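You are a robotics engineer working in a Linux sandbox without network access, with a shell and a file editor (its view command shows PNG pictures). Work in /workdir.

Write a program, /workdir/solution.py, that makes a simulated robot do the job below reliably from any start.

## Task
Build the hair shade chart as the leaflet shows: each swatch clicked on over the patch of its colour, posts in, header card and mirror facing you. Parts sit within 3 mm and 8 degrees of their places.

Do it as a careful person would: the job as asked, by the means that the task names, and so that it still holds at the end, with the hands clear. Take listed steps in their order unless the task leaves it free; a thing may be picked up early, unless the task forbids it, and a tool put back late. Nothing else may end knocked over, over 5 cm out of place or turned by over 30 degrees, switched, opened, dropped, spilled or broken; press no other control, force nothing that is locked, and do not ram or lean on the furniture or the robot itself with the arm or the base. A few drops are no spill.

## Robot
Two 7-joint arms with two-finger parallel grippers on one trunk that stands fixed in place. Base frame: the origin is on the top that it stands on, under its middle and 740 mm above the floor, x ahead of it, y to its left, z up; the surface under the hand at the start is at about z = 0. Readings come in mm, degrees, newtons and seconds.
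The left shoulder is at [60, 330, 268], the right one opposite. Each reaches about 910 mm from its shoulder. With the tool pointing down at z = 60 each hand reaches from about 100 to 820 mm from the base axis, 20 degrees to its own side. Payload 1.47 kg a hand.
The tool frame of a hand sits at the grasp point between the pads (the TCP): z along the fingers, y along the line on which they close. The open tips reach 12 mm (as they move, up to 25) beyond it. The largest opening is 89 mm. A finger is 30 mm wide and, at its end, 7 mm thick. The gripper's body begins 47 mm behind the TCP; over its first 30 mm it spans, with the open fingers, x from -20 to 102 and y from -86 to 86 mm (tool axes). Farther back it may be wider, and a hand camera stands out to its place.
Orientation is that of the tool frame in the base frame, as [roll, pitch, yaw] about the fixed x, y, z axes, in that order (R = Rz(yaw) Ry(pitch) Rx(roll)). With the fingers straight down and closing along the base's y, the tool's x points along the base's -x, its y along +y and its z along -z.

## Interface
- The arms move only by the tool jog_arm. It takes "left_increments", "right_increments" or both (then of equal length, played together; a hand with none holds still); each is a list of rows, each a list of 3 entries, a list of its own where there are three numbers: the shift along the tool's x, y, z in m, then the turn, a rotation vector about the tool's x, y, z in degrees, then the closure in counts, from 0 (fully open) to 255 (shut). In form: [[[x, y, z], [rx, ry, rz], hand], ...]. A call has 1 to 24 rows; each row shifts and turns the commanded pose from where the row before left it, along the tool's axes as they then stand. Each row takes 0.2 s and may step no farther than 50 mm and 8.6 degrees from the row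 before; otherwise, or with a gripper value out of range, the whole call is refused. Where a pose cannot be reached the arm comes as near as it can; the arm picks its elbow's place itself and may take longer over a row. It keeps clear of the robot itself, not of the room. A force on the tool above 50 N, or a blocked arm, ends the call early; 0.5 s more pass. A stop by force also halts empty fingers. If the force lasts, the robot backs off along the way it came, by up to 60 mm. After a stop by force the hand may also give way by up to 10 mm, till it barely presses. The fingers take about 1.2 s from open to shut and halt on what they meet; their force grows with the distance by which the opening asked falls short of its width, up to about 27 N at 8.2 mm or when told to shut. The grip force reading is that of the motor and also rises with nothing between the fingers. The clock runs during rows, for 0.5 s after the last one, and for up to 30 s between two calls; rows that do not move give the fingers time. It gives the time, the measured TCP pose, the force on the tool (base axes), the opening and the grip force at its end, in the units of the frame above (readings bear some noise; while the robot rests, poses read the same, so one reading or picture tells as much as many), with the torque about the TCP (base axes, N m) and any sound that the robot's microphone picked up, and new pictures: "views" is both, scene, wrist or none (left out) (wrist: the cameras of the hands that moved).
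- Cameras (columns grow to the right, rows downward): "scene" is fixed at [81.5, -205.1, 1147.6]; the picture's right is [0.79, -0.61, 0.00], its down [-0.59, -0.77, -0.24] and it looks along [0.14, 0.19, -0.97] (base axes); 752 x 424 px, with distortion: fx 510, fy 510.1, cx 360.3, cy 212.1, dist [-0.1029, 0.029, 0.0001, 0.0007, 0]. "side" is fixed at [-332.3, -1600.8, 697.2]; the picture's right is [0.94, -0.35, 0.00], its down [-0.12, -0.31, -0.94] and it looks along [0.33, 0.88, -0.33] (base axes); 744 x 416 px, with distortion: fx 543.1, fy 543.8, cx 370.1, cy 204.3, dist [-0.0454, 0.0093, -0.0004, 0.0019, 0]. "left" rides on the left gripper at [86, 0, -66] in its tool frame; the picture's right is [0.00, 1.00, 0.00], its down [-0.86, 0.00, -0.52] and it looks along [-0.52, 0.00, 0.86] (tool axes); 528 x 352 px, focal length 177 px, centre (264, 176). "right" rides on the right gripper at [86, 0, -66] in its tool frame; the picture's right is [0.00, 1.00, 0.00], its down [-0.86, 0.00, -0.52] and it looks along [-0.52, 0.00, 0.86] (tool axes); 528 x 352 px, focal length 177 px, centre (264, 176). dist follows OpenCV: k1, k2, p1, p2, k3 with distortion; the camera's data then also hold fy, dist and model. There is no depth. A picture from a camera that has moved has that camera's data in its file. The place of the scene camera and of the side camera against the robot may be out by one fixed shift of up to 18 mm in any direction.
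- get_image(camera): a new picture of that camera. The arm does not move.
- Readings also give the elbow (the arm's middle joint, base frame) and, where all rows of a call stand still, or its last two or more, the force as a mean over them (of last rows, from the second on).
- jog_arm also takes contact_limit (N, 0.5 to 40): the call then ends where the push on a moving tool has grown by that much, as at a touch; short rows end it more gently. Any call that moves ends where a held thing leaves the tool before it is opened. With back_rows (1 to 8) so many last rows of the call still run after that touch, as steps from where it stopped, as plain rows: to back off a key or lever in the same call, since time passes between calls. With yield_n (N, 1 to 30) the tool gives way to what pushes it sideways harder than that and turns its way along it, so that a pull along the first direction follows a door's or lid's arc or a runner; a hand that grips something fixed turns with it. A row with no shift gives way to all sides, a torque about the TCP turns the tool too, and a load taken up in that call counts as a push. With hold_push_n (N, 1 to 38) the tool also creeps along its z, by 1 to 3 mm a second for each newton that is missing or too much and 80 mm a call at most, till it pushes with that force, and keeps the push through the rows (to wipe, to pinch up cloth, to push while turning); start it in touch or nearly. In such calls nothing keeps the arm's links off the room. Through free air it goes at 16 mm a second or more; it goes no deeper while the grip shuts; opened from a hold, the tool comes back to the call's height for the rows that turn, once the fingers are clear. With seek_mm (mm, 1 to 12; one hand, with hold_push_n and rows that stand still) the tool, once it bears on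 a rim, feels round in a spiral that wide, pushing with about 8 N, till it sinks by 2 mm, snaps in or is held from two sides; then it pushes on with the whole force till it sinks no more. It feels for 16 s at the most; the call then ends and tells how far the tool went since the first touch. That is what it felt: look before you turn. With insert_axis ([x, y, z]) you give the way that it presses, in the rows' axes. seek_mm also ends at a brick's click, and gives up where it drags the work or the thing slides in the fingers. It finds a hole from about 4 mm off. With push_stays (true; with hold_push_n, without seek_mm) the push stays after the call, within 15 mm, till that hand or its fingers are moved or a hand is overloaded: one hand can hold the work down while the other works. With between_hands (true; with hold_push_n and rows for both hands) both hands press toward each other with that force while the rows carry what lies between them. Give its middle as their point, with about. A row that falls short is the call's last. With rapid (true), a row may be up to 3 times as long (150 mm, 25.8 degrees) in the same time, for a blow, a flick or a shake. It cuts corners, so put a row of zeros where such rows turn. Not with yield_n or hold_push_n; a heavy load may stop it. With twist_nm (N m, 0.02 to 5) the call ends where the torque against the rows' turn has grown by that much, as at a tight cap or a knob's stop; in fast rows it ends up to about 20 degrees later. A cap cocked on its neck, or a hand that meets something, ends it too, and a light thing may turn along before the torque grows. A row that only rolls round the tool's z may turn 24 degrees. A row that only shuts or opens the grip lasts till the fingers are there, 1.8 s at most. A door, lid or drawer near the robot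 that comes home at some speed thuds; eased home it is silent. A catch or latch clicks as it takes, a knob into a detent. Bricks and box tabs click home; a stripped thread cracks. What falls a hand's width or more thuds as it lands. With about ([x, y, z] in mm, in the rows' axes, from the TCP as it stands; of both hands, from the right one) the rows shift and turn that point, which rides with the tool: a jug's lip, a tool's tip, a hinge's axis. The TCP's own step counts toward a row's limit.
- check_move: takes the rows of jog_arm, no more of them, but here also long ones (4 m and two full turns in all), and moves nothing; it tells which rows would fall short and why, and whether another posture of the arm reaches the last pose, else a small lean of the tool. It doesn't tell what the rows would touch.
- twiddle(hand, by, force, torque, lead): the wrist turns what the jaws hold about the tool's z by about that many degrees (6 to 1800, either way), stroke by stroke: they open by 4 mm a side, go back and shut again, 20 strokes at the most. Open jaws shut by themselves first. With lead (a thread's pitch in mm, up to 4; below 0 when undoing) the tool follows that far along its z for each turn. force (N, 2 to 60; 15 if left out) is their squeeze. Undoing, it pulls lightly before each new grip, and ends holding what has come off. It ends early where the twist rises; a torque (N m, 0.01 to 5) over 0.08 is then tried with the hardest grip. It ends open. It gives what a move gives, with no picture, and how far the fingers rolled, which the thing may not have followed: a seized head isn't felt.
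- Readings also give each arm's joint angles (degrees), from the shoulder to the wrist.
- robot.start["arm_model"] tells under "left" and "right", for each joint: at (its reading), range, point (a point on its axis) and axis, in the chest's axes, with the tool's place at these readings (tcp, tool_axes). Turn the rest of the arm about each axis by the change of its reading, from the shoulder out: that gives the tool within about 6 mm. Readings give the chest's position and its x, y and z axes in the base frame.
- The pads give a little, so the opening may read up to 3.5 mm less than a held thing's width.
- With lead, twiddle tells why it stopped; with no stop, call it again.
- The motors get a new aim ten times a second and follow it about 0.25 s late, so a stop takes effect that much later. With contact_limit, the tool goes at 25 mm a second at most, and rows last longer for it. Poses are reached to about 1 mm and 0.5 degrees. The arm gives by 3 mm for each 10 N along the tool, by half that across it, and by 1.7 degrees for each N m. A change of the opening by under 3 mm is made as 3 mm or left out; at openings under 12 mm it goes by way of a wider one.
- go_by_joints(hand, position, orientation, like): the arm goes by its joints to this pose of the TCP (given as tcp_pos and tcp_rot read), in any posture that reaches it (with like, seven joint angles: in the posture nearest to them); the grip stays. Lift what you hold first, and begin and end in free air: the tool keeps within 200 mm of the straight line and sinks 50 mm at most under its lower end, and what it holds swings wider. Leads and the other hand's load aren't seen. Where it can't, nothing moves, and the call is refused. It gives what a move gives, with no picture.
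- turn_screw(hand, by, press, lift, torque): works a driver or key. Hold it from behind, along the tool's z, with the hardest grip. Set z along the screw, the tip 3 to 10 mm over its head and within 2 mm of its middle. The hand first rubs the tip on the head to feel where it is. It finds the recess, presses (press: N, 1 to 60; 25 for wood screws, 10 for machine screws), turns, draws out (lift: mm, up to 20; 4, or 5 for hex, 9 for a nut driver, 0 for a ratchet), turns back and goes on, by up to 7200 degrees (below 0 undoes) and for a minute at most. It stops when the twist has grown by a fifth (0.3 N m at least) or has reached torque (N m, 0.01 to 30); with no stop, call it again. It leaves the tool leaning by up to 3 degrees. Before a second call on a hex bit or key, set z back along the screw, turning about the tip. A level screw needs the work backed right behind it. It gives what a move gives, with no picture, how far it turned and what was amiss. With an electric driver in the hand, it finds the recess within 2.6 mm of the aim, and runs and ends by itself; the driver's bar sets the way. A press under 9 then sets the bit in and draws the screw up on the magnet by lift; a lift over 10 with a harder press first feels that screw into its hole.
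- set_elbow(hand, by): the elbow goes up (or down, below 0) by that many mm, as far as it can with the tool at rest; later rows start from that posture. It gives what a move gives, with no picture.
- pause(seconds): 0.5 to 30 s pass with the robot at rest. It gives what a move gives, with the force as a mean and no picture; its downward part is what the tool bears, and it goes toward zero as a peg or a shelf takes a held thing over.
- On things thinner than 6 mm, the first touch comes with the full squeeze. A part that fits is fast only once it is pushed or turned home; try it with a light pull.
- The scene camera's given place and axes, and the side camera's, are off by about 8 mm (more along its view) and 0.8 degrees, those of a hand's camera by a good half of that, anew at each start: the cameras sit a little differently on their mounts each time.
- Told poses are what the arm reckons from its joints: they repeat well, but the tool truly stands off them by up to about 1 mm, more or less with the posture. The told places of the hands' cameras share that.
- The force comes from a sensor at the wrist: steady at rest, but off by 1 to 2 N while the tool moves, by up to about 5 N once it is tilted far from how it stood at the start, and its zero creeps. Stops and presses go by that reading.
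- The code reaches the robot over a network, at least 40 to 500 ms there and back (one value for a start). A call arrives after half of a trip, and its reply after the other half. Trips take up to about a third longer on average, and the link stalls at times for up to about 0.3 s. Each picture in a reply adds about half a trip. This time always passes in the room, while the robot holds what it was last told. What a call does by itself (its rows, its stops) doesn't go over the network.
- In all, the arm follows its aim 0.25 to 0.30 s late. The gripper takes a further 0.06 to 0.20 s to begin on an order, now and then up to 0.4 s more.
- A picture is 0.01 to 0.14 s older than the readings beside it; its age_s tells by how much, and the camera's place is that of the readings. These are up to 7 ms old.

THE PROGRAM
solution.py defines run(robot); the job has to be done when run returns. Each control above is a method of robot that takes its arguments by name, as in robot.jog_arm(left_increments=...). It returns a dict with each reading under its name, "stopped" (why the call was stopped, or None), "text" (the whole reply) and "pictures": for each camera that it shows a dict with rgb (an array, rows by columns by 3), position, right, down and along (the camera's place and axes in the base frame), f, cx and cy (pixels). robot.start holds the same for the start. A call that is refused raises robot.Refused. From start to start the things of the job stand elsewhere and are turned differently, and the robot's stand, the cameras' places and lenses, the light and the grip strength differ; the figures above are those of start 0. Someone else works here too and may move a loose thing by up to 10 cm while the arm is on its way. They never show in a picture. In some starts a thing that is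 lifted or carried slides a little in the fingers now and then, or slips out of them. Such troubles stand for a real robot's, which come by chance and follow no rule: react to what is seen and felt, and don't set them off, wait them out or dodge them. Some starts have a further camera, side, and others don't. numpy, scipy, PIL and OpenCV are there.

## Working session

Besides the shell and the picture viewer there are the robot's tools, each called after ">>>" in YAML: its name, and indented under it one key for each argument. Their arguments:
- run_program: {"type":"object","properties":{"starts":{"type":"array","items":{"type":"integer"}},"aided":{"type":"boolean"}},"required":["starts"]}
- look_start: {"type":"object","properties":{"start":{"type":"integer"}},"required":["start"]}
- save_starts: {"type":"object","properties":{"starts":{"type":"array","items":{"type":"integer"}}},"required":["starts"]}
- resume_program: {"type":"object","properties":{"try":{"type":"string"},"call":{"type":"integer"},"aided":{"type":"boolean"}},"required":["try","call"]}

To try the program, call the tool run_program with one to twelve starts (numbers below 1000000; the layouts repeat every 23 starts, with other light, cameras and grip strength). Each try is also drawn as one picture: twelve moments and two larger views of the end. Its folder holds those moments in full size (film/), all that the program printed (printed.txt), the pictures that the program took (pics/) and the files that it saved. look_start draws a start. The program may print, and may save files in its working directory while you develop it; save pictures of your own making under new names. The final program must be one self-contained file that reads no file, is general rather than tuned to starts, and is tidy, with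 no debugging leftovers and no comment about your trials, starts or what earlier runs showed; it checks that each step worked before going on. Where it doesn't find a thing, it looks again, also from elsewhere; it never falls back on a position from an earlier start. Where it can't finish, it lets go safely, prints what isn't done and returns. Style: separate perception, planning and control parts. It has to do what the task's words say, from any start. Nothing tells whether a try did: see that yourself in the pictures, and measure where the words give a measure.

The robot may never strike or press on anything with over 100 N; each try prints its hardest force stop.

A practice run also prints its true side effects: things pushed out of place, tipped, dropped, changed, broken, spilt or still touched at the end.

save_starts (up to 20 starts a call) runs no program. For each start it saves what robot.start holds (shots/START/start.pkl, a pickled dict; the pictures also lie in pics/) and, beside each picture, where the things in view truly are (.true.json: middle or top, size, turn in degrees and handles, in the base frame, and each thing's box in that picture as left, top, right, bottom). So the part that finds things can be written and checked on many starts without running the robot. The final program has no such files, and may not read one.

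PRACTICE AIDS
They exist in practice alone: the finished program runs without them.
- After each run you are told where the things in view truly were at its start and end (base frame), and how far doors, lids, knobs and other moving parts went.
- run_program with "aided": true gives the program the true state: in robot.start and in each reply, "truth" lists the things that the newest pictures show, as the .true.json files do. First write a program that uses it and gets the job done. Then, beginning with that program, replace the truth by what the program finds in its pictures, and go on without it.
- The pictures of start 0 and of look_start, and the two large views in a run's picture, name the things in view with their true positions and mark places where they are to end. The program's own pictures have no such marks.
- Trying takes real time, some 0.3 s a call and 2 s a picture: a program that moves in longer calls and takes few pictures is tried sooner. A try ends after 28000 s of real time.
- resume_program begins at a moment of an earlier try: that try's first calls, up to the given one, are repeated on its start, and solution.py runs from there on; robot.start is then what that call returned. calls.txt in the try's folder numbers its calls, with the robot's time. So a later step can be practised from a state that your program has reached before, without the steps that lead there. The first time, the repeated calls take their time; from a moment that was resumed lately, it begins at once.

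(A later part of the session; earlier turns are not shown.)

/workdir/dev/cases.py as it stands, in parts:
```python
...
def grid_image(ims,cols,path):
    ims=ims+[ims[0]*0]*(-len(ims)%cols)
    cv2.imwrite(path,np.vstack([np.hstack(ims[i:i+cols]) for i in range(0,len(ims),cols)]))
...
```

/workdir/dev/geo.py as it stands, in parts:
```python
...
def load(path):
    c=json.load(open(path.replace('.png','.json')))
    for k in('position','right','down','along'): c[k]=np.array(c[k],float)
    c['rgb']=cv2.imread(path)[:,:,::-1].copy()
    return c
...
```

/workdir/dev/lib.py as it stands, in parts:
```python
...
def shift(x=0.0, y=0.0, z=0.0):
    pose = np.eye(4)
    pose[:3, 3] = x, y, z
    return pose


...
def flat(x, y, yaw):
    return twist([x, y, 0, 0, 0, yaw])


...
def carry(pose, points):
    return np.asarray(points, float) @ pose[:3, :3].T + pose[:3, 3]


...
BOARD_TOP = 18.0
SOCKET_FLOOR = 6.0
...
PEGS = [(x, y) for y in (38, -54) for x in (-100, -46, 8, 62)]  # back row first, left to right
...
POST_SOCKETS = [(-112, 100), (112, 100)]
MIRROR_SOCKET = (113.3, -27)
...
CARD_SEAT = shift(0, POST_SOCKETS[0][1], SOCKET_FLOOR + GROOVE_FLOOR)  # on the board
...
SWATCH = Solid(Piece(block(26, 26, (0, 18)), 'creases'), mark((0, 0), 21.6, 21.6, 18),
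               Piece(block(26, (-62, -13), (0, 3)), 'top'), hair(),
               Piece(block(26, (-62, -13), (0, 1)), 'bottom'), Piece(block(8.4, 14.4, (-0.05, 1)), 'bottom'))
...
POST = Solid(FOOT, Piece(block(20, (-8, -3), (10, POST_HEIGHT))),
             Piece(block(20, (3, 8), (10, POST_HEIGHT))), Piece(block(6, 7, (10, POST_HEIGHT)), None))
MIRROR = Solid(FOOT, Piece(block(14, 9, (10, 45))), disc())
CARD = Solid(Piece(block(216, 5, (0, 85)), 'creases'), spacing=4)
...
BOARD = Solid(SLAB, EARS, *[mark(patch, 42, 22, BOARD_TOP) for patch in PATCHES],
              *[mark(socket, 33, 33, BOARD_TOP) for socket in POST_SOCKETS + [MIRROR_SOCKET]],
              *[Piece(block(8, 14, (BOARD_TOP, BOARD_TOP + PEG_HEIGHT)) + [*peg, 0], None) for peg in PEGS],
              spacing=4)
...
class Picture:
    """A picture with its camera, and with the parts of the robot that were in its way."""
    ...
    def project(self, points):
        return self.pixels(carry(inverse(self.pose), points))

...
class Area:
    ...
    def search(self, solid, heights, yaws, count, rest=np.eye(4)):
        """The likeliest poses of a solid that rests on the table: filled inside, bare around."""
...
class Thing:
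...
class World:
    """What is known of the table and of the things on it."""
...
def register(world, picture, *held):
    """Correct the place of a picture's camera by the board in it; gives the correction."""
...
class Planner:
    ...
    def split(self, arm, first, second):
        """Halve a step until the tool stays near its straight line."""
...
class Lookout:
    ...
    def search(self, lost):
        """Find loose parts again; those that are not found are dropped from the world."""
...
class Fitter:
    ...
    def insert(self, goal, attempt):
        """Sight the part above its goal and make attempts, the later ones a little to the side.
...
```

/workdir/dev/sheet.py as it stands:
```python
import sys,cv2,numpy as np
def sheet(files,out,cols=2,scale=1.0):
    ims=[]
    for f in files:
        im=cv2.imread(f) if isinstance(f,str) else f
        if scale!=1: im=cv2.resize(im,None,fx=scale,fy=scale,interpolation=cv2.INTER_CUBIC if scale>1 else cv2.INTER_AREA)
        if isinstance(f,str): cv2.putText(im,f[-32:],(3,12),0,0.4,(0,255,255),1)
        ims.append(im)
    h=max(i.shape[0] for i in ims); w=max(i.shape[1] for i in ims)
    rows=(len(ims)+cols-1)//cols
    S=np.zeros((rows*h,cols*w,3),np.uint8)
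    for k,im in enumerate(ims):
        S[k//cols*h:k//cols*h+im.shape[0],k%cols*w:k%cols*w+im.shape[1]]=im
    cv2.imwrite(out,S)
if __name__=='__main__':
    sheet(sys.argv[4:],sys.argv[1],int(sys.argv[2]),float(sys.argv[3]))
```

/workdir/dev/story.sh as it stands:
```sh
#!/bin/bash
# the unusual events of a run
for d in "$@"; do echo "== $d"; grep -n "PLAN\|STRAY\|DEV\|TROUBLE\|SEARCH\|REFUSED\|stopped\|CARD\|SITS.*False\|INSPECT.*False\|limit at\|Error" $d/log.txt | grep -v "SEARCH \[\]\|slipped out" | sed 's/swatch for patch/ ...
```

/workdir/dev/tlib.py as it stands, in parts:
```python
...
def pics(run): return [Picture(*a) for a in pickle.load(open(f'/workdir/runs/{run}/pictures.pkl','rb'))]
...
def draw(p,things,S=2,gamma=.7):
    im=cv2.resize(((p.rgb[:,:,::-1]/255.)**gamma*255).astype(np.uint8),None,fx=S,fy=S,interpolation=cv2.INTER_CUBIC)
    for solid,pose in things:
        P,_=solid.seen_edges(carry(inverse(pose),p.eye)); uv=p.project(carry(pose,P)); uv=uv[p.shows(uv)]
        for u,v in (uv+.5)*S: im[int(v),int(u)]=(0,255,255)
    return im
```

```bash
cd /workdir; W=170 dev/story.sh runs/033_start103; sed -n '/PLAN header card/,$p' runs/033_start103/log.txt | cut -c1-190 | grep -v "board offset" | sed -n '1,62p'; grep -n "INSPECT" -B1 runs/033_start103/log.txt | tail -9
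```

```text
== runs/033_start103
33:CARD [462.2 509.8   4.3] h-90.0 t2.4
87:PLAN sw 2 [ 83.3 433.9   0. ] h171.1 t0.0 left grip 0 lean 40 40 DRAG c17.9 -> [139.9 490.5   0. ] h171.1 t0.0
100:SEARCH ['sw 2']
111:STRAY sw 2 [126.9 477.3   0. ] h171.1 t0.0 [0.0, 0.0, 1.0] 0.94 TRUE-EST [-0.7  0.5  0. ] -0.1
112:PLAN sw 2 [126.9 477.3   0. ] h171.1 t0.0 left grip 26 lean 28 28  c14.5 -> [258.6 394.3   0.1] h171.1 t0.0
127:PLAN sw 2 [258.6 394.3   0.1] h171.1 t0.0 right grip 26 lean 14 14  c3.4 -> [375.7 236.2  18. ] h-90.0 t0.0
170:DEV DROP sw 3 1 1 [378.5 183.1  70. ] h-90.0 t0.0
176:SEARCH ['sw 3']
187:STRAY sw 3 [384.5 190.9  23.6] h-91.4 t23.0 [0.39, 0.04, 0.92] 0.88 TRUE-EST [-0.8  0.4  1.1] 0.4
197:STRAY sw 3 [384.1 190.7  23.7] h-89.8 t24.4 [0.41, 0.01, 0.91] 0.86 TRUE-EST [-0.5  0.8  0.3] -1.2
198:PLAN sw 3 [384.1 190.7  23.7] h-89.8 t24.4 left grip 26 lean 25 0 TAIL c25.2 -> [406.9 -61.4   0. ] h-89.8 t0.0
216:SEARCH ['sw 3']
231:STRAY sw 3 [407.7 -62.2   0. ] h-89.8 t0.0 [0.0, 0.0, 1.0] 0.94 TRUE-EST [-0.2 -0.7  0. ] -0.2
357:DEV DROP sw 7 0.23 20 [374.6 414.1  54.4] h-154.6 t4.8
363:SEARCH ['sw 7']
374:STRAY sw 7 [387. 466.   0.] h-146.8 t0.0 [0.0, 0.0, 1.0] 0.9 TRUE-EST [-0.6  0.5  0. ] -0.2
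493:PLAN header card [462.2 509.8   4.3] h-90.0 t2.4 left grip 5 lean 2 0  c1.1 -> [437.7 190.2  41.5] h-90.0 t0.0
555:DEV DROP mirror 0.76 12 [339.1  49.5  75.2] h-77.8 t0.2
561:SEARCH ['mirror']
572:STRAY mirror [420.5  31.1  16.1] h-74.6 t84.1 [-0.02, -0.99, 0.1] 0.73 TRUE-EST [-1.2  0.3  0.5] -1.4
582:STRAY mirror [420.4  31.8  16.7] h-75.1 t84.0 [-0.07, -0.99, 0.1] 0.75 TRUE-EST [-1.1 -0.  -0.1] -0.9
583:PLAN mirror [420.4  31.8  16.7] h-75.1 t84.0 left grip 0 lean 0 0 DRAG c5.1 -> [389.7 -42.1  16.7] h-75.1 t84.0
596:SEARCH ['mirror']
607:STRAY mirror [387.3 -29.3  17.1] h-84.6 t86.0 [0.05, -1.0, 0.07] 0.91 TRUE-EST [-0.4 -0.   0.1] 0.6
617:STRAY mirror [387.4 -29.4  15.1] h-84.3 t82.7 [-0.01, -0.99, 0.13] 0.92 TRUE-EST [-0.4 -0.3 -0.6] 0.3
618:PLAN mirror [387.4 -29.4  15.1] h-84.3 t82.7 left grip 58 lean 25 57 TAIL c30.3 -> [376.9 -62.1   0. ] h-84.3 t0.0
633:SEARCH ['mirror']
644:STRAY mirror [377.  -60.6   0. ] h-85.5 t0.0 [0.0, 0.0, 1.0] 0.91 TRUE-EST [-0.4  0.2  0. ] 0.5
710:INSPECT header card False
713:SEARCH ['header card']
727:CARD False
738:CARD [441.5 197.9  41.8] h-89.8 t12.9
740:PLAN header card [441.5 197.9  41.8] h-89.8 t12.9 left grip 5 lean 12 0  c10.1 -> [437.7 190.2  41.5] h-90.0 t0.0
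PLAN header card [462.2 509.8   4.3] h-90.0 t2.4 left grip 5 lean 2 0  cost 1.1 = g0.0 p0.0 q0.0 -> [437.7 190.2  41.5] h-90.0 t0.0
  #340 723s jo l [311.2  78.4 232.7] F [-0.3 -0.2 -0.6] T [0.04, -0.09, 0.03] w 31.9    
  #341 725s go l [138.5 114.  401.6] F [ 0.2  0.  -0.7] T [0.01, 0.02, 0.01] w 31.9    
  #342 726s go l [147.3  91.4 630.4] F [-0.2  0.5 -0.4] T [-0.08, -0.04, 0.01] w 31.9    
  #343 730s go r [ 447.8 -261.7  395.6] F [-0.6 -0.4  0.3] T [0.05, -0.08, -0.01] w 23.9    
  #344 732s go l [460.6 164.9 418.4] F [ 0.3  0.2 -0.5] T [-0.02, 0.01, 0.0] w 31.9    
  #345 734s go l [468.3 509.1 146.6] F [ 0.2  0.1 -0.7] T [-0.01, 0.03, 0.01] w 31.9    
  #346 picture 86 left [469.9 590.9 211. ]
     fit [ 0.  0.  0. -0.  0.  0.] 0.0
  #347 736s jo l [468.3 510.  146.7] F [ 0.1  0.  -0.5] T [-0.01, 0.02, 0.0] w 31.9    
  #348 740s jo l [465.7 509.7  84.8] F [ 0.2  0.1 -0.4] T [-0.01, 0.04, 0.01] w 31.9 {'contact_limit': 5.0}   
  #349 picture 87 scene
   sameness 0.99
  #350 741s jo l [466.6 509.7  85.2] F [ 2.5  0.1 -0.4] T [-0.02, -0.21, 0.02] w 4.8    
  #351 743s jo l [465.9 509.8 190.5] F [ 0.2  0.2 -0.5] T [-0.03, 0.04, 0.01] w 4.8    
  #352 746s go l [437.5 190.3 227. ] F [ 0.2  0.4 -0.6] T [-0.07, 0.03, 0.0] w 4.8    
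  #353 748s jo r [ 447.8 -261.6  395.4] F [-0.1  0.   0.7] T [0.0, -0.01, -0.01] w 88.8    
  #354 752s go r [357.8  75.2 380.1] F [-0.2  0.1  0.6] T [-0.04, 0.04, -0.04] w 88.8    
  #355 753s go r [328.  126.9 319.9] F [ 0.1 -0.7  0.6] T [0.02, 0.07, 0.04] w 88.8    
  #356 754s jo l [437.8 193.7 208.2] F [ 0.1  0.3 -0.5] T [-0.04, 0.01, 0.01] w 4.8    
  #357 picture 88 left [436.3 279.3 266.8]
  #358 picture 89 right [226.9  68.6 307.8]
   in hand 2 [-1.4  0.4 -0.1 -0.2  0.  -0. ] 0.88 TRUE-EST [-0.4  0.2 -0.2] -0.2
  #359 756s jo l [436.8 193.5 202.4] F [ 0.1  0.  -0.4] T [0.01, 0.01, 0.01] w 4.8    
  #360 picture 90 left [435.3 279.6 261. ]
  #361 picture 91 right [226.9  68.6 307.8]
   in hand 2 [-0.9  0.4 -0.2 -0.4 -0.1  0. ] 0.93 TRUE-EST [-0.5  0.2 -0.5] -0.2
  #362 758s jo l [437.4 193.4 194.1] F [ 0.   0.2 -0.5] T [-0.03, 0.0, 0.01] w 4.8 {'contact_limit': 3}   
  #363 759s jo l [436.9 193.4 189. ] F [ 0.4  0.2 -0.7] T [-0.03, 0.04, 0.0] w 4.8 {'contact_limit': 3}   
  #364 760s jo l [437.  199.2 188.9] F [ 0.   0.2 -0.8] T [-0.04, -0.02, 0.01] w 4.8 {'contact_limit': 3}   
  #365 761s jo l [436.7 194.2 183.9] F [ 0.3  0.1 -0.7] T [-0.02, 0.02, 0.01] w 4.8 {'contact_limit': 3}   
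  #366 762s jo l [437.5 193.  181.5] F [ 0.5  0.7 -0.5] T [-0.09, 0.05, 0.01] w 4.8 {'contact_limit': 3}   
  #367 763s jo l [437.3 189.4 178.7] F [ 0.1  0.  -0.6] T [0.0, 0.02, 0.01] w 4.8 {'contact_limit': 3}   
  #368 764s jo l [436.9 189.7 172.5] F [ 0.3  0.  -0.5] T [-0.01, 0.03, 0.01] w 4.8 {'contact_limit': 3}   
  #369 767s jo l [437.  189.6 124.4] F [ 0.5  0.3 -0.5] T [-0.02, -0.05, -0.02] w 4.8 {'contact_limit': 8}   
  #370 768s jo l [437.2 189.4 121.8] F [ 0.4  0.2 -0.1] T [-0.11, -0.03, 0.0] w 4.8 {'contact_limit': 2}  row 3: the force on the tool changed by as much as was asked; the comm 
  #371 770s jo l [437.2 189.4 121.8] F [ 0.1  0.1 -0.4] T [-0.02, 0.02, 0.02] w 16.0    
  #372 771s jo l [436.9 190.1 183.1] F [ 0.2  0.1 -0.4] T [-0.01, 0.03, 0.01] w 16.0    
SEARCH []
PLAN mirror [540.1 -93.2   0. ] h-38.9 t0.0 left grip 58 lean 0 0  cost 1.6 = g0.0 p0.0 q0.0 -> [310.7  76.9   6. ] h-90.0 t0.0
  #373 772s jo l [436.8 190.  182.5] F [ 0.2  0.2 -0.7] T [-0.03, 0.02, 0.01] w 73.5    
  #374 776s go l [309.  285.4 630.4] F [-0.2 -0.2 -0.7] T [0.03, -0.08, 0.03] w 73.5    
  #375 777s go r [ 457.3 -131.3  511.2] F [ 0.4 -0.1  0.5] T [-0.01, 0.11, -0.01] w 88.8    
  #376 779s go r [ 309.7 -285.7  630.5] F [-0.1 -0.6  0.2] T [0.07, 0.01, 0.02] w 88.8    
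  #377 783s go l [546.1 -85.  143.5] F [ 0.4  0.2 -0.6] T [-0.04, 0.05, 0.01] w 73.5    
  #378 picture 92 left [ 495.9 -150.9  207.5]
     fit [ 0.6 -1.   0.   0.   0.  -0.1] 0.99
  #379 784s jo l [546.  -86.3 143.5] F [ 0.3 -0.1 -0.6] T [0.01, 0.05, 0.01] w 73.5    
  #380 787s jo l [546.6 -86.2  78.2] F [-0.1  0.2 -0.5] T [-0.04, 0.0, 0.01] w 73.5 {'contact_limit': 5.0}   
  #381 picture 93 scene
   sameness 0.99
  #382 789s jo l [546.7 -86.3  78.7] F [ 0.   0.3 -0.7] T [-0.04, 0.02, 0.01] w 57.5    
  #383 791s jo l [546.8 -86.3 130.5] F [ 0.2  0.  -1.2] T [0.0, 0.03, 0.01] w 57.5    
  #384 793s go l [320.5  77.7 136.7] F [ 0.2  0.1 -1. ] T [-0.01, 0.02, 0.01] w 57.5    
  #385 794s go l [378.6  30.1 154.1] F [ 0.1  0.3 -1.1] T [-0.04, 0.02, 0.02] w 57.5    
  #386 796s jo l [348.3  51.5 153.7] F [ 0.1  0.1 -0.8] T [0.0, 0.03, 0.01] w 72.5    
  #387 796s jo l [348.8  51.3 153.9] F [ 0.   0.  -0.7] T [0.01, 0.0, 0.01] w 72.5    
  #388 798s jo l [348.8  51.3 153.8] F [ 0.1  0.1 -0.6] T [-0.01, 0.02, 0.01] w 0.0    
DEV DROP mirror 0.76 12 [339.1  49.5  75.2] h-77.8 t0.2
TROUBLE the mirror slipped out
TROUBLE the mirror slipped out
TROUBLE the mirror slipped out
808:INSPECT swatch for patch 8 True
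809-     fit [ 1.1 -0.7  0.  -0.1  0.7 -0.3] 0.48
810:INSPECT post True
811-     fit [ 1.1 -2.1  0.8 -0.4 -0.8  1.3] 0.43
812:INSPECT post True
813-     fit [-0.6  0.1 -3.5 -0.4 -0.8 -0.7] 0.73
814:INSPECT header card True
815-     fit [-0.3  1.4 -0.2  0.6  0.3  0.2] 0.76
816:INSPECT mirror True
```

View /workdir/runs/033_start103/film.png

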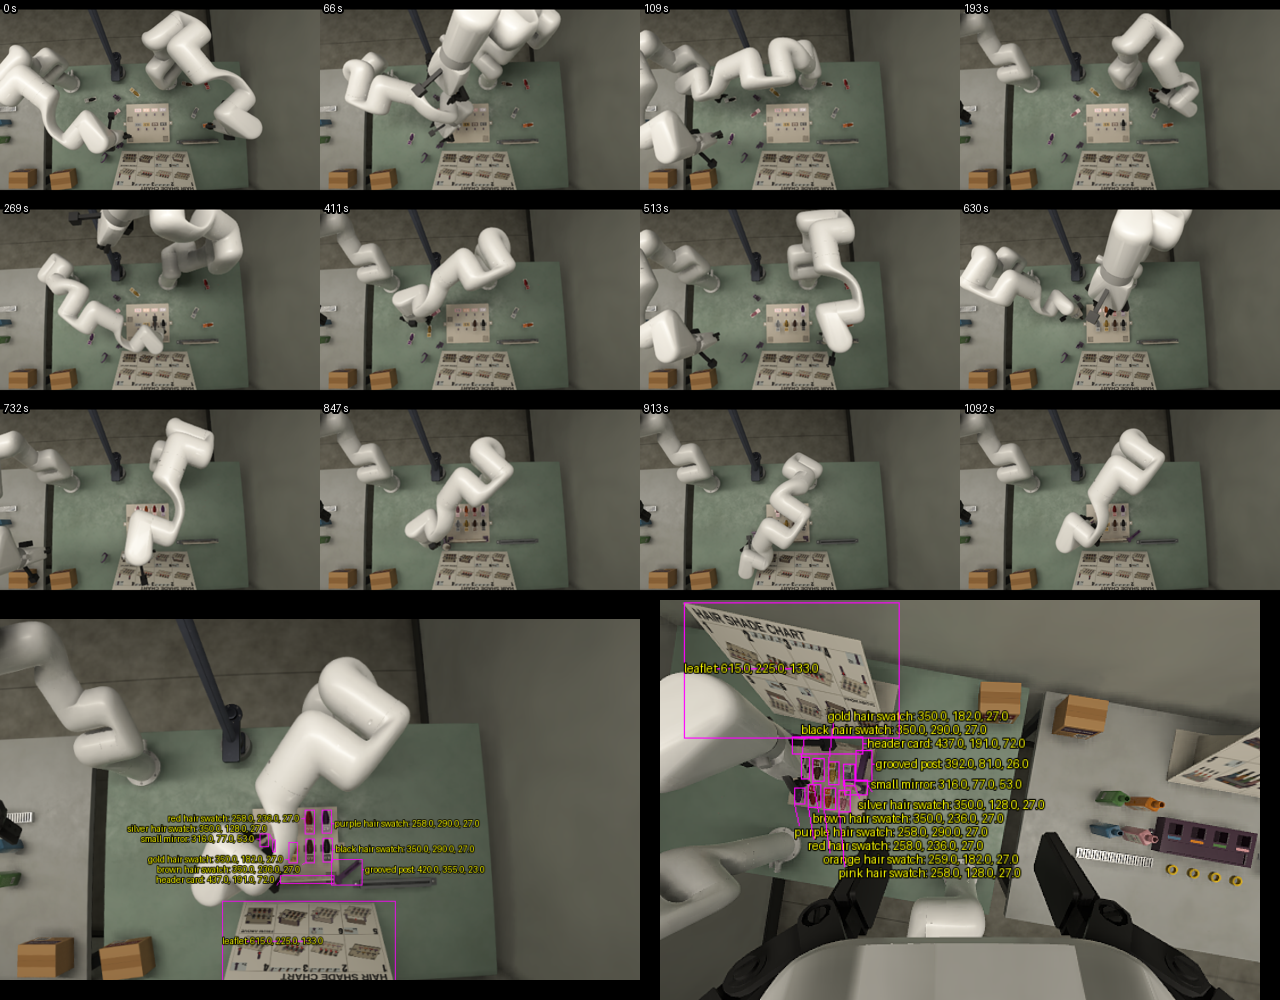

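```bash
cd /workdir; sed -n '678,790p' runs/033_start103/log.txt | cut -c1-170 | grep -v "board offset\|INSPECT swatch" | grep -v "go [lr]" | head -90
```

```text
  #470 981s jo r [ 401.  -133.2  394.8] F [ 0.  -0.5  0.2] T [0.06, 0.02, 0.0] w 88.8    
  #473 picture 119 right [410.   38.5 286.5]
  #477 picture 120 right [141.2 191.8 286.7]
     fit [-0.1 -0.1 -0.1 -0.2  0.1  0.2] 0.85
     fit [ 0.  -0.2  0.2 -0.1  0.   0.2] 0.89
     fit [-0.  -0.2  0.2  0.2  0.1  0.5] 0.89
     fit [ 0.1 -0.2 -0.1  0.2 -0.1  0.2] 0.9
     fit [ 0.  -0.   0.1  0.3 -0.2  0.4] 0.86
     fit [ 0.1 -0.1  0.2  0.1 -0.2 -0.1] 0.88
     fit [ 0.  -0.1  0.4  0.2  0.1  0. ] 0.94
     fit [ 0.2  0.   0.4  0.3 -0.3  0.2] 0.88
     fit [-0.5 -0.1 -0.4  1.3  0.9  0.8] 0.46
INSPECT post True
     fit [-0.2 -0.3 -0.8  0.  -0.7 -0.3] 0.6
INSPECT post True
     fit [-0.4  3.2 -4.8  0.9  1.2  0.1] 0.54
INSPECT header card False
     fit [ 1.9  1.2 -0.4  0.6 -1.1  0.1] 0.66
INSPECT mirror True
SEARCH ['header card']
  #482 picture 121 left [579.9 314.7 239.9]
  #485 picture 122 left [611.4 593.  292.1]
  #487 picture 123 left [634.3 510.  292.1]
CARD False
  #489 picture 124 left [326.5  -7.5 277.5]
  #491 picture 125 left [323.7 383.7 277.7]
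  #494 picture 126 left [213.  187.7 277.7]
CARD [441.5 197.9  41.8] h-89.8 t12.9
SEARCH []
PLAN header card [441.5 197.9  41.8] h-89.8 t12.9 left grip 5 lean 12 0  cost 10.1 = g0.0 p0.0 q9.1 -> [437.7 190.2  41.5] h-90.0 t0.0
  #495 1031s jo l [317.1 189.4 275.4] F [-0.1 -0.2 -0.5] T [0.03, -0.07, 0.02] w 31.5    
  #497 picture 127 left [394.7 275.4 244. ]
     fit [ 0.  0.  0. -0.  0. -0.] 0.0
  #498 1038s jo l [410.3 195.6 179.1] F [ 0.   0.2 -0.4] T [-0.02, -0.02, 0.0] w 31.5    
  #499 1042s jo l [423.3 195.4 120.6] F [ 0.   0.1 -0.2] T [0.0, -0.01, 0.01] w 31.5 {'contact_limit': 5.0}   
  #500 picture 128 scene
   sameness 0.99
  #501 1043s jo l [420.4 195.3 119.9] F [-5.3  0.5  2.1] T [-0.09, 0.56, 0.01] w 5.2    
  #502 1045s jo l [423.1 195.5 225.1] F [ 0.  -0.1 -0.8] T [0.01, -0.03, 0.0] w 4.8    
  #507 1054s jo l [437.7 193.6 207.7] F [-0.2  0.1 -0.7] T [-0.02, -0.03, 0.01] w 4.8    
  #508 picture 129 left [436.3 279.9 265.9]
  #509 picture 130 right [227.2  68.  307.6]
   in hand 2 [-1.2  0.3 -5.  -0.3 -1.   0. ] 0.88 TRUE-EST [-0.1  0.3  0.5] 0.1
  #510 1055s jo l [437.7 193.4 198.2] F [-0.1  0.  -0.7] T [-0.01, 0.0, 0.01] w 4.8    
  #511 picture 131 left [436.9 279.2 257.7]
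  #512 picture 132 right [227.2  68.  307.6]
   in hand 2 [-0.7  0.3 -5.  -0.4 -0.8 -0.1] 0.9 TRUE-EST [-1.1  0.9  0. ] 0.0
  #513 1057s jo l [437.3 193.5 188.9] F [ 0.1  0.3 -0.7] T [-0.06, 0.01, 0.01] w 4.8 {'contact_limit': 3}   
  #514 1058s jo l [436.7 193.4 183.7] F [ 0.   0.2 -0.5] T [-0.03, 0.0, 0.01] w 4.8 {'contact_limit': 3}   
  #515 1059s jo l [437.  198.7 184.1] F [ 0.   0.  -0.7] T [0.0, -0.01, 0.01] w 4.8 {'contact_limit': 3}   
  #516 1060s jo l [436.6 194.6 179.2] F [-0.1  0.3 -0.6] T [-0.05, -0.03, 0.01] w 4.8 {'contact_limit': 3}   
  #517 1061s jo l [436.8 193.3 176.8] F [-0.1  0.6 -0.7] T [-0.09, -0.02, 0.0] w 4.8 {'contact_limit': 3}   
  #518 1062s jo l [436.5 190.1 174.2] F [-0.1  0.4 -0.6] T [-0.06, -0.01, 0.0] w 4.8 {'contact_limit': 3}   
  #519 1063s jo l [436.6 190.4 167.9] F [-0.1  0.4 -0.8] T [-0.06, -0.02, 0.0] w 4.8 {'contact_limit': 3}   
  #520 1066s jo l [436.6 189.9 119.5] F [-0.2  0.3 -0.6] T [-0.05, -0.03, 0.01] w 4.8 {'contact_limit': 8}   
  #521 1067s jo l [436.8 190.  116.3] F [-0.1  0.4 -0.3] T [-0.1, 0.0, 0.01] w 4.8 {'contact_limit': 2}   
  #522 1068s jo l [436.7 190.  116.3] F [ 0.1  0.3 -0.5] T [-0.05, 0.02, 0.02] w 16.0    
  #523 1070s jo l [436.1 189.9 175.8] F [-0.2  0.3 -0.5] T [-0.04, -0.04, 0.0] w 16.0    
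  #528 picture 133 right [165.7 103.2 286.1]
  #529 1084s jo l [309.7 286.2 629.9] F [-0.1  0.1 -0.4] T [0.0, -0.05, 0.0] w 88.8    
  #532 picture 134 left [464.9 277.  276.4]
  #535 picture 135 left [405.   45.9 277.7]
```

```bash
cd /workdir; cat > dev/ends.py <<'EOF'
from tlib import *
import lib, re, os
def world_of(d):
    """the finished chart of a logged run, from its log"""
    L=open(d+'/log.txt').read()
    m=re.search(r'PLAN header card.*-> \[([^\]]*)\] h([-\d.]+)',L)
    if not m: return None
    x,y,z=map(float,m[1].split()); b=flat(x,y,float(m[2]))@shift(0,-100)
    w=World(); w.board=Thing('board',BOARD,b); w.things=[w.board]; w.floor=0
    purple=None
    w.things+=[Thing(f'sw{i}',SWATCH,b@shift(*p,BOARD_TOP),fitted=True) for i,p in enumerate(PEGS)]
    w.things+=[Thing('post',POST,b@shift(*p,SOCKET_FLOOR),fitted=True) for p in POST_SOCKETS]
    w.things+=[Thing('card',CARD,b@CARD_SEAT,fitted=True),Thing('mirror',MIRROR,b@shift(*MIRROR_SOCKET,SOCKET_FLOOR),fitted=True)]
    return w,L
def inspections(pattern):
    for d in sorted(glob.glob(f'/workdir/runs/{pattern}')):
        if not os.path.exists(d+'/pictures.pkl') or not os.path.exists(d+'/log.txt'): continue
        r=world_of(d)
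        if not r: continue
        w,L=r; A=None; pics=[]; last=''; k=0
        for line in L.split('\n'):
            m=re.search(r'picture (\d+) (left|right)',line)
            if m: pics.append(int(m[1]))
            if line.startswith('INSPECT swatch for patch 1'):
                A=A or pickle.load(open(d+'/pictures.pkl','rb'))
                yield dict(id=d.split('/')[-1]+f'.{k}',world=w,args=[A[i] for i in pics[-3:]],all=A,log=L,n=pics[-3:]); k+=1
def pics_of(w,args):
    P=[Picture(*a) for a in args]
    for p in P: register(w,p)
    return P
EOF
cat > /tmp/v.py <<'EOF'
import sys; sys.path.insert(0,'/workdir/dev')
from ends import *
from cases import grid_image
c=next(inspections('033_start103')); w=c['world']; A=c['all']; card=w.things[-2]
ims=[]
for i in (118,119,120,124,125,126):
    p=pics_of(w,[A[i]])[0]; u,v=p.project(carry(card.pose,CARD.middle)[None])[0]*3
    ims.append(cv2.getRectSubPix(draw(p,[(CARD,card.pose)],3),(700,440),(float(u),float(v))))
grid_image(ims,2,'/tmp/s.png')
EOF
python3 /tmp/v.py
```

```text
(no output)
```

View /tmp/s.png

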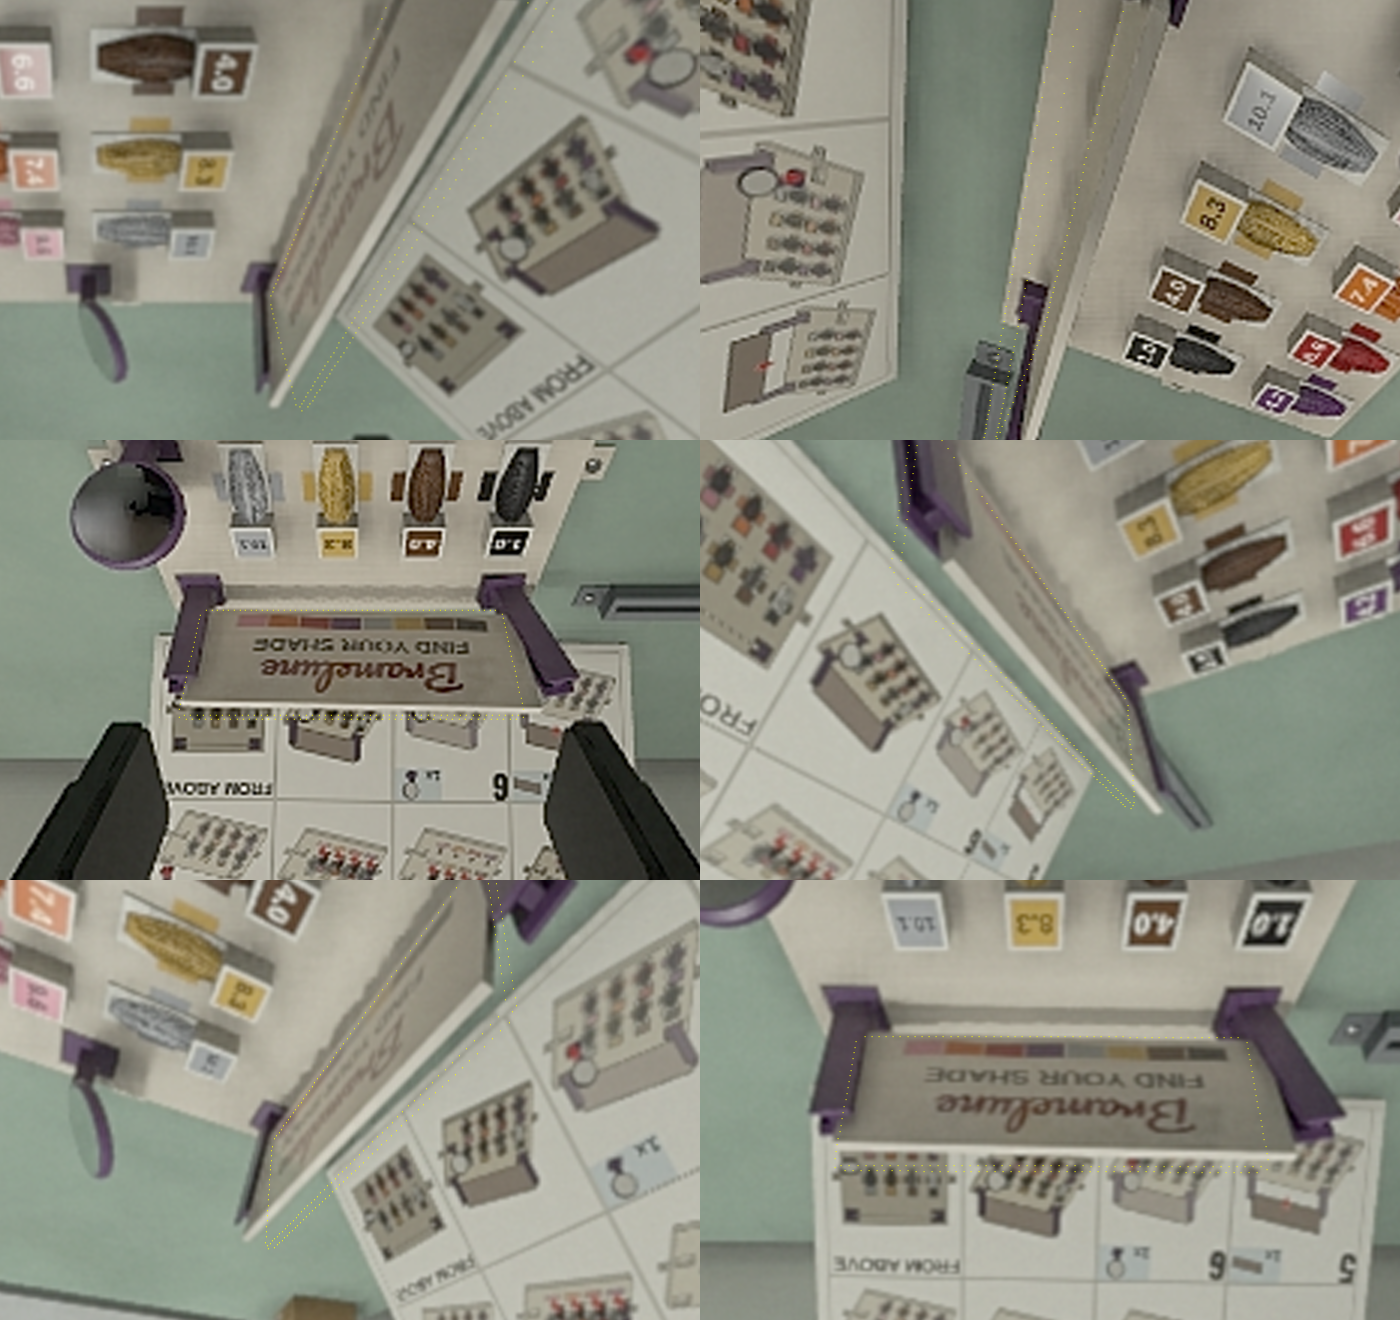

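```bash
cd /workdir && wc -l src/*.py && cat src/a_head.py src/b_shapes.py
```

```text
   174 src/a_head.py
    99 src/b_shapes.py
   151 src/c_picture.py
   141 src/c_search.py
   100 src/d_world.py
   223 src/d_xfind.py
   110 src/e_planning.py
   160 src/f_planner.py
   295 src/g_grips.py
   160 src/h_control.py
   225 src/i_lookout.py
   322 src/j_job.py
  2160 total
"""Assemble the hair shade chart with a two-armed robot.

The order is the leaflet's: back row of swatches, front row, the two posts, the
header card, the mirror.  The file has five parts: geometry, shapes, perception,
planning and control, with the job itself at the end.

Lengths are in mm and angles in degrees.  A pose is a 4 x 4 matrix.  The frames
of the board and of its parts have x to the right, y to the back and z up, with
the origin on the underside.
"""
from contextlib import suppress
from copy import copy
from dataclasses import dataclass, replace
from operator import itemgetter

import cv2
import numpy as np
from scipy.optimize import linear_sum_assignment
from scipy.sparse.csgraph import dijkstra
from scipy.spatial import ConvexHull
from scipy.spatial.distance import cdist
from scipy.spatial.transform import Rotation

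# =============================================================================
# Geometry
# =============================================================================


def shift(x=0.0, y=0.0, z=0.0):
    pose = np.eye(4)
    pose[:3, 3] = x, y, z
    return pose


def twist(step):
    """The pose for a shift (first three) and a rotation vector (last three)."""
    pose = shift(*step[:3])
    pose[:3, :3] = cv2.Rodrigues(np.radians(np.array(step[3:], float)))[0]
    return pose


def untwist(pose):
    return np.r_[pose[:3, 3], Rotation.from_matrix(pose[:3, :3]).as_rotvec(degrees=True)]


def turn(x=0.0, y=0.0, z=0.0):
    return twist([0, 0, 0, x, y, z])


def flat(x, y, yaw):
    return twist([x, y, 0, 0, 0, yaw])


def inverse(pose):
    back = np.eye(4)
    back[:3, :3] = pose[:3, :3].T
    back[:3, 3] = -pose[:3, :3].T @ pose[:3, 3]
    return back


def carry(pose, points):
    return np.asarray(points, float) @ pose[:3, :3].T + pose[:3, 3]


def heading(pose):
    return np.degrees(np.arctan2(pose[1, 0], pose[0, 0]))


def apart(first, second):
    """Distance and angle between two poses."""
    step = untwist(inverse(first) @ second)
    return np.linalg.norm(step[:3]), np.linalg.norm(step[3:])


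def alike(first, second, distance, angle):
    return bool(np.less(apart(first, second), (distance, angle)).all())


def unit(vectors):
    return vectors / (np.linalg.norm(vectors, axis=-1, keepdims=True) + 1e-12)


def grid(*axes):
    """All combinations of the axes' values, one in each row."""
    return np.stack(np.meshgrid(*axes, indexing='ij'), -1).reshape(-1, len(axes)).astype(float)


def circle(radius, count):
    angles = np.linspace(0, 2 * np.pi, count, endpoint=False)
    return radius * np.c_[np.cos(angles), np.sin(angles)]


def block(xs, ys, zs):
    """Corners of a box; a single number stands for a size about zero."""
    return grid(*[(-side / 2, side / 2) if np.isscalar(side) else side for side in (xs, ys, zs)])


class Piece:
    """A convex body.

    Its edges show in a picture as 'outline' (against the background only), as
    'creases' (wherever they face the camera), as 'top' (those of the upper
    face), as 'bottom' (those of the lower face, from below) or not at all (None).
    """

    def __init__(self, corners, shows='outline'):
        self.corners, self.shows = np.asarray(corners, float), shows
        self.low, self.high = self.corners.min(0), self.corners.max(0)
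        hull = ConvexHull(self.corners)
        self.planes = hull.equations[np.unique(hull.equations.round(5) + 0.0, axis=0, return_index=True)[1]]
        self.edges = []
        for face, neighbours in enumerate(hull.neighbors):
            for opposite, other in enumerate(neighbours):
                normals = hull.equations[[face, other], :3]
                if face < other and normals[0] @ normals[1] < 0.9999:
                    self.edges.append((self.corners[np.delete(hull.simplices[face], opposite)], normals))

    def entry(self, origin, rays):
        """How far along each ray it enters the piece; infinite for a miss."""
        slope = rays @ self.planes[:, :3].T
        reach = -(self.planes[:, :3] @ origin + self.planes[:, 3]) / np.where(slope == 0, 1e-12, slope)
        enters = np.where(slope < 0, reach, 0).max(-1)
        leaves = np.where(slope >= 0, reach, np.inf).min(-1)
        return np.where(enters < leaves, enters, np.inf)

    def gap(self, points):
        """The distance of points from the piece: exact for a box, else a lower bound."""
        by_faces = (points @ self.planes[:, :3].T + self.planes[:, 3]).max(-1)
        by_box = np.linalg.norm(points - points.clip(self.low, self.high), axis=-1)
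        return np.where(by_faces > 0, np.maximum(by_faces, by_box), by_faces)


class Solid:
    """A rigid shape made of convex pieces, with sample points in its body and along its edges."""

    def __init__(self, *pieces, spacing=2.0):
        self.pieces = pieces
        self.corners = np.concatenate([piece.corners for piece in pieces])
        self.low, self.high = self.corners.min(0), self.corners.max(0)
        self.middle = (self.low + self.high) / 2
        self.radius = np.linalg.norm(self.corners - self.middle, axis=1).max()
        inside = grid(*np.linspace(self.low, self.high, 11)[1:-1].T)
        self.body, samples = inside[self.gap(inside) < 0], []
        for piece in pieces:
            for (start, end), normals in piece.edges if piece.shows else ():
                length = np.linalg.norm(end - start)
                if piece.shows == 'bottom':
                    normals = normals[normals[:, 2] < -0.99].repeat(2, 0)
                if length < 2 or not len(normals) or (piece.shows == 'top' and normals[:, 2].max() < 0.99):
                    continue
                count = max(1, int(length / spacing) - 1)
                for share in np.arange(1, count + 1) / (count + 1):
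                    samples.append(np.r_[start + share * (end - start), (end - start) / length,
                                         normals.ravel(), piece.shows == 'outline'])
        self.samples = np.array(samples).reshape(-1, 13)

    def entry(self, origin, rays):
        return np.min([piece.entry(origin, rays) for piece in self.pieces], 0)

    def gap(self, points):
        return np.min([piece.gap(points) for piece in self.pieces], 0)

    def seen_edges(self, eye):
        """Points and directions of the edges that show from a place in the solid's frame."""
        points, along = self.samples[:, :3], self.samples[:, 3:6]
        first, second, outline = self.samples[:, 6:9], self.samples[:, 9:12], self.samples[:, 12] > 0
        sight = unit(eye - points)
        front = np.stack([(first * sight).sum(1), (second * sight).sum(1)])
        shown = (front.max(0) > 0.05) & (~outline | (front.min(0) < 0))
        points, along, outline = points[shown], along[shown], outline[shown]
        beside = points + np.where(outline, 1.0, 0.2)[:, None] * unit(first + second)[shown]
        depth = self.entry(eye, beside - eye)
        free = np.where(outline, np.isinf(depth), depth > 0.995)
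        return points[free], along[free]


# =============================================================================
# Shapes
# =============================================================================

BOARD_TOP = 18.0
SOCKET_FLOOR = 6.0
PEG_HEIGHT = 8.0
PEGS = [(x, y) for y in (38, -54) for x in (-100, -46, 8, 62)]  # back row first, left to right
PATCHES = [(x, y - 30) for x, y in PEGS]
POST_SOCKETS = [(-112, 100), (112, 100)]
MIRROR_SOCKET = (113.3, -27)
POST_HEIGHT = 104.0
GROOVE_FLOOR = 35.5
CARD_SEAT = shift(0, POST_SOCKETS[0][1], SOCKET_FLOOR + GROOVE_FLOOR)  # on the board
CARD_SLOT = shift(z=4)  # in the rack
DISC = shift(0, 9.7, 67) @ turn(x=-28)  # the mirror's disc in the mirror's frame


def mark(centre, width, depth, level):
    """A rectangle drawn on a level face."""
    return Piece(block(width, depth, (level - 1, level + 0.05)) + [*centre, 0], 'top')


def hair():
    sections = ((-13, 8, 4), (-30, 11.5, 6), (-43, 10, 5), (-58, 5.5, 3))
    return Piece([(x * wide, y, 8 + z * high) for y, wide, high in sections for x, z in circle(1, 8)], None)


def disc():
    return Piece(carry(DISC, [(x, y, z) for y in (-3, 3) for x, z in circle(29, 36)]))


SWATCH = Solid(Piece(block(26, 26, (0, 18)), 'creases'), mark((0, 0), 21.6, 21.6, 18),
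               Piece(block(26, (-62, -13), (0, 3)), 'top'), hair(),
               Piece(block(26, (-62, -13), (0, 1)), 'bottom'), Piece(block(8.4, 14.4, (-0.05, 1)), 'bottom'))
FOOT = Piece(block(29.6, 29.6, (0, 12)), 'creases')
POST = Solid(FOOT, Piece(block(20, (-8, -3), (10, POST_HEIGHT))),
             Piece(block(20, (3, 8), (10, POST_HEIGHT))), Piece(block(6, 7, (10, POST_HEIGHT)), None))
MIRROR = Solid(FOOT, Piece(block(14, 9, (10, 45))), disc())
CARD = Solid(Piece(block(216, 5, (0, 85)), 'creases'), spacing=4)
RACK = Solid(Piece(block(232, 28, (0, 16))), Piece(block(276, 24, (0, 2))), spacing=4)
LEAFLET = Solid(Piece([(x, y, z) for x in (-210, 210) for y, z in ((0, 5.5), (150, 265), (3, 0), (153, 262))]),
                Piece([(x, y, z) for x in (-210, 210) for y, z in ((10, 0), (150, 250), (193, 0))], None), spacing=8)
SLAB, EARS = Piece(block(276, 250, (0, BOARD_TOP)), 'top'), Piece(block(320, 24, (0, 3)), None)
BOARD = Solid(SLAB, EARS, *[mark(patch, 42, 22, BOARD_TOP) for patch in PATCHES],
              *[mark(socket, 33, 33, BOARD_TOP) for socket in POST_SOCKETS + [MIRROR_SOCKET]],
              *[Piece(block(8, 14, (BOARD_TOP, BOARD_TOP + PEG_HEIGHT)) + [*peg, 0], None) for peg in PEGS],
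              spacing=4)
PART_COUNTS = {SWATCH: len(PEGS), POST: len(POST_SOCKETS), MIRROR: 1}

# The right arm stretched upright, from its foot: link, two ends and radius of each capsule.
ARM_CAPSULES = (
    (0, (0, 0, 0), (0, 0, 0), 64), (0, (-70, 0, 20), (-70, 0, 20), 25), (0, (0, 0, 50), (0, 0, 210), 50),
    (1, (0, -5, 268), (0, -5, 268), 52),
    (2, (0, 72, 268), (0, 60, 340), 50), (2, (0, 35, 380), (0, 0, 430), 50),
    (3, (15, 0, 470), (52, 30, 561), 52),
    (4, (52, -15, 561), (52, -60, 561), 55), (4, (0, -55, 630), (-25, 0, 700), 46),
    (5, (-25, 0, 750), (-25, -50, 850), 42), (5, (-25, -50, 903), (-25, -50, 903), 42),
    (6, (-25, 10, 903), (-105, 0, 900), 45), (6, (-101, 0, 945), (-101, 0, 980), 42))
# Spheres (x, y, z, radius) about an arm's foot that the robot keeps its hands away from.
ARM_BASE = [(13, 0, z, 64) for z in (0, 35, 52, 69, 86)] + [(10, 0, z, 55) for z in (110, 140, 170, 200)]
# The camera mast between the arms: foot, bracket, pole and head.
MAST_CAPSULES = (((0, 0, 15), (0, 0, 15), 48), ((-110, 0, 85), (25, 0, 80), 33),
                 ((-20, 0, 120), (-165, 0, 700), 30), ((-140, 0, 760), (-150, 0, 880), 80))


def beads(start, end, radius):
    """Spheres (x, y, z, radius) that fill a capsule."""
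    count = int(np.ceil(np.linalg.norm(np.subtract(end, start)) / max(radius, 6))) + 1
    return np.c_[np.linspace(start, end, count), np.full(count, radius)]


def finger_tip(opening):
    """How far the fingers reach beyond the TCP."""
    return np.interp(opening, (0, 16, 26, 37, 54, 72, 89), (24.5, 25.5, 25.4, 24.7, 22.5, 18.4, 12.7))


def hand_spheres(opening):
    """Spheres (x, y, z, radius) that fill the hand, in the tool frame."""
    tip, half, knuckle = finger_tip(opening), opening / 2, 52 + 0.26 * opening
    side = [beads((-15, y, tip - 1), (15, y, tip - 1), 1) for y in (half + 1, half + 6)]
    side += [beads((x, half + 3.5, tip - 6), (x, half + 3.5, tip - 14), 3.5) for x in (-12.5, 0, 12.5)]
    side += [beads((x, half + 5.5, tip - 22), (x, half + 5.5, tip - 44), 5.5) for x in (-10.5, 10.5)]
    side += [beads((0, half + 14, tip - 46), (0, knuckle, tip - 77), 12),
             beads((0, knuckle - 6, tip - 90), (0, 40, -100), 12),
             np.array([(0, 30, -69, 24), (0, 22, -105, 32)])]
    side = np.concatenate(side)
    middle = [(0, 0, -69, 24), (0, 0, -140, 44), (-42, 0, -99, 26), (93, 0, -78, 26), (72, 0, -100, 16), (50, 0, -118, 16)]
    return np.concatenate([side, side * [1, -1, 1, 1], middle])


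def hand_pieces(opening):
    """Corners of the convex pieces of the hand that its own camera sees, in the tool frame."""
    tip, half, knuckle = finger_tip(opening), opening / 2, 52 + 0.26 * opening
    side = [block(32, (half, half + 7), (tip - 17, tip)), block(32, (half, half + 12), (tip - 50, tip - 17)),
            np.r_[block(28, (half + 2, half + 24), (tip - 50, tip - 38)), block(28, (14, knuckle + 14), (-70, -58))]]
    return side + [corners * [1, -1, 1] for corners in side] + [block(50, 112, (-80, -45))]
```

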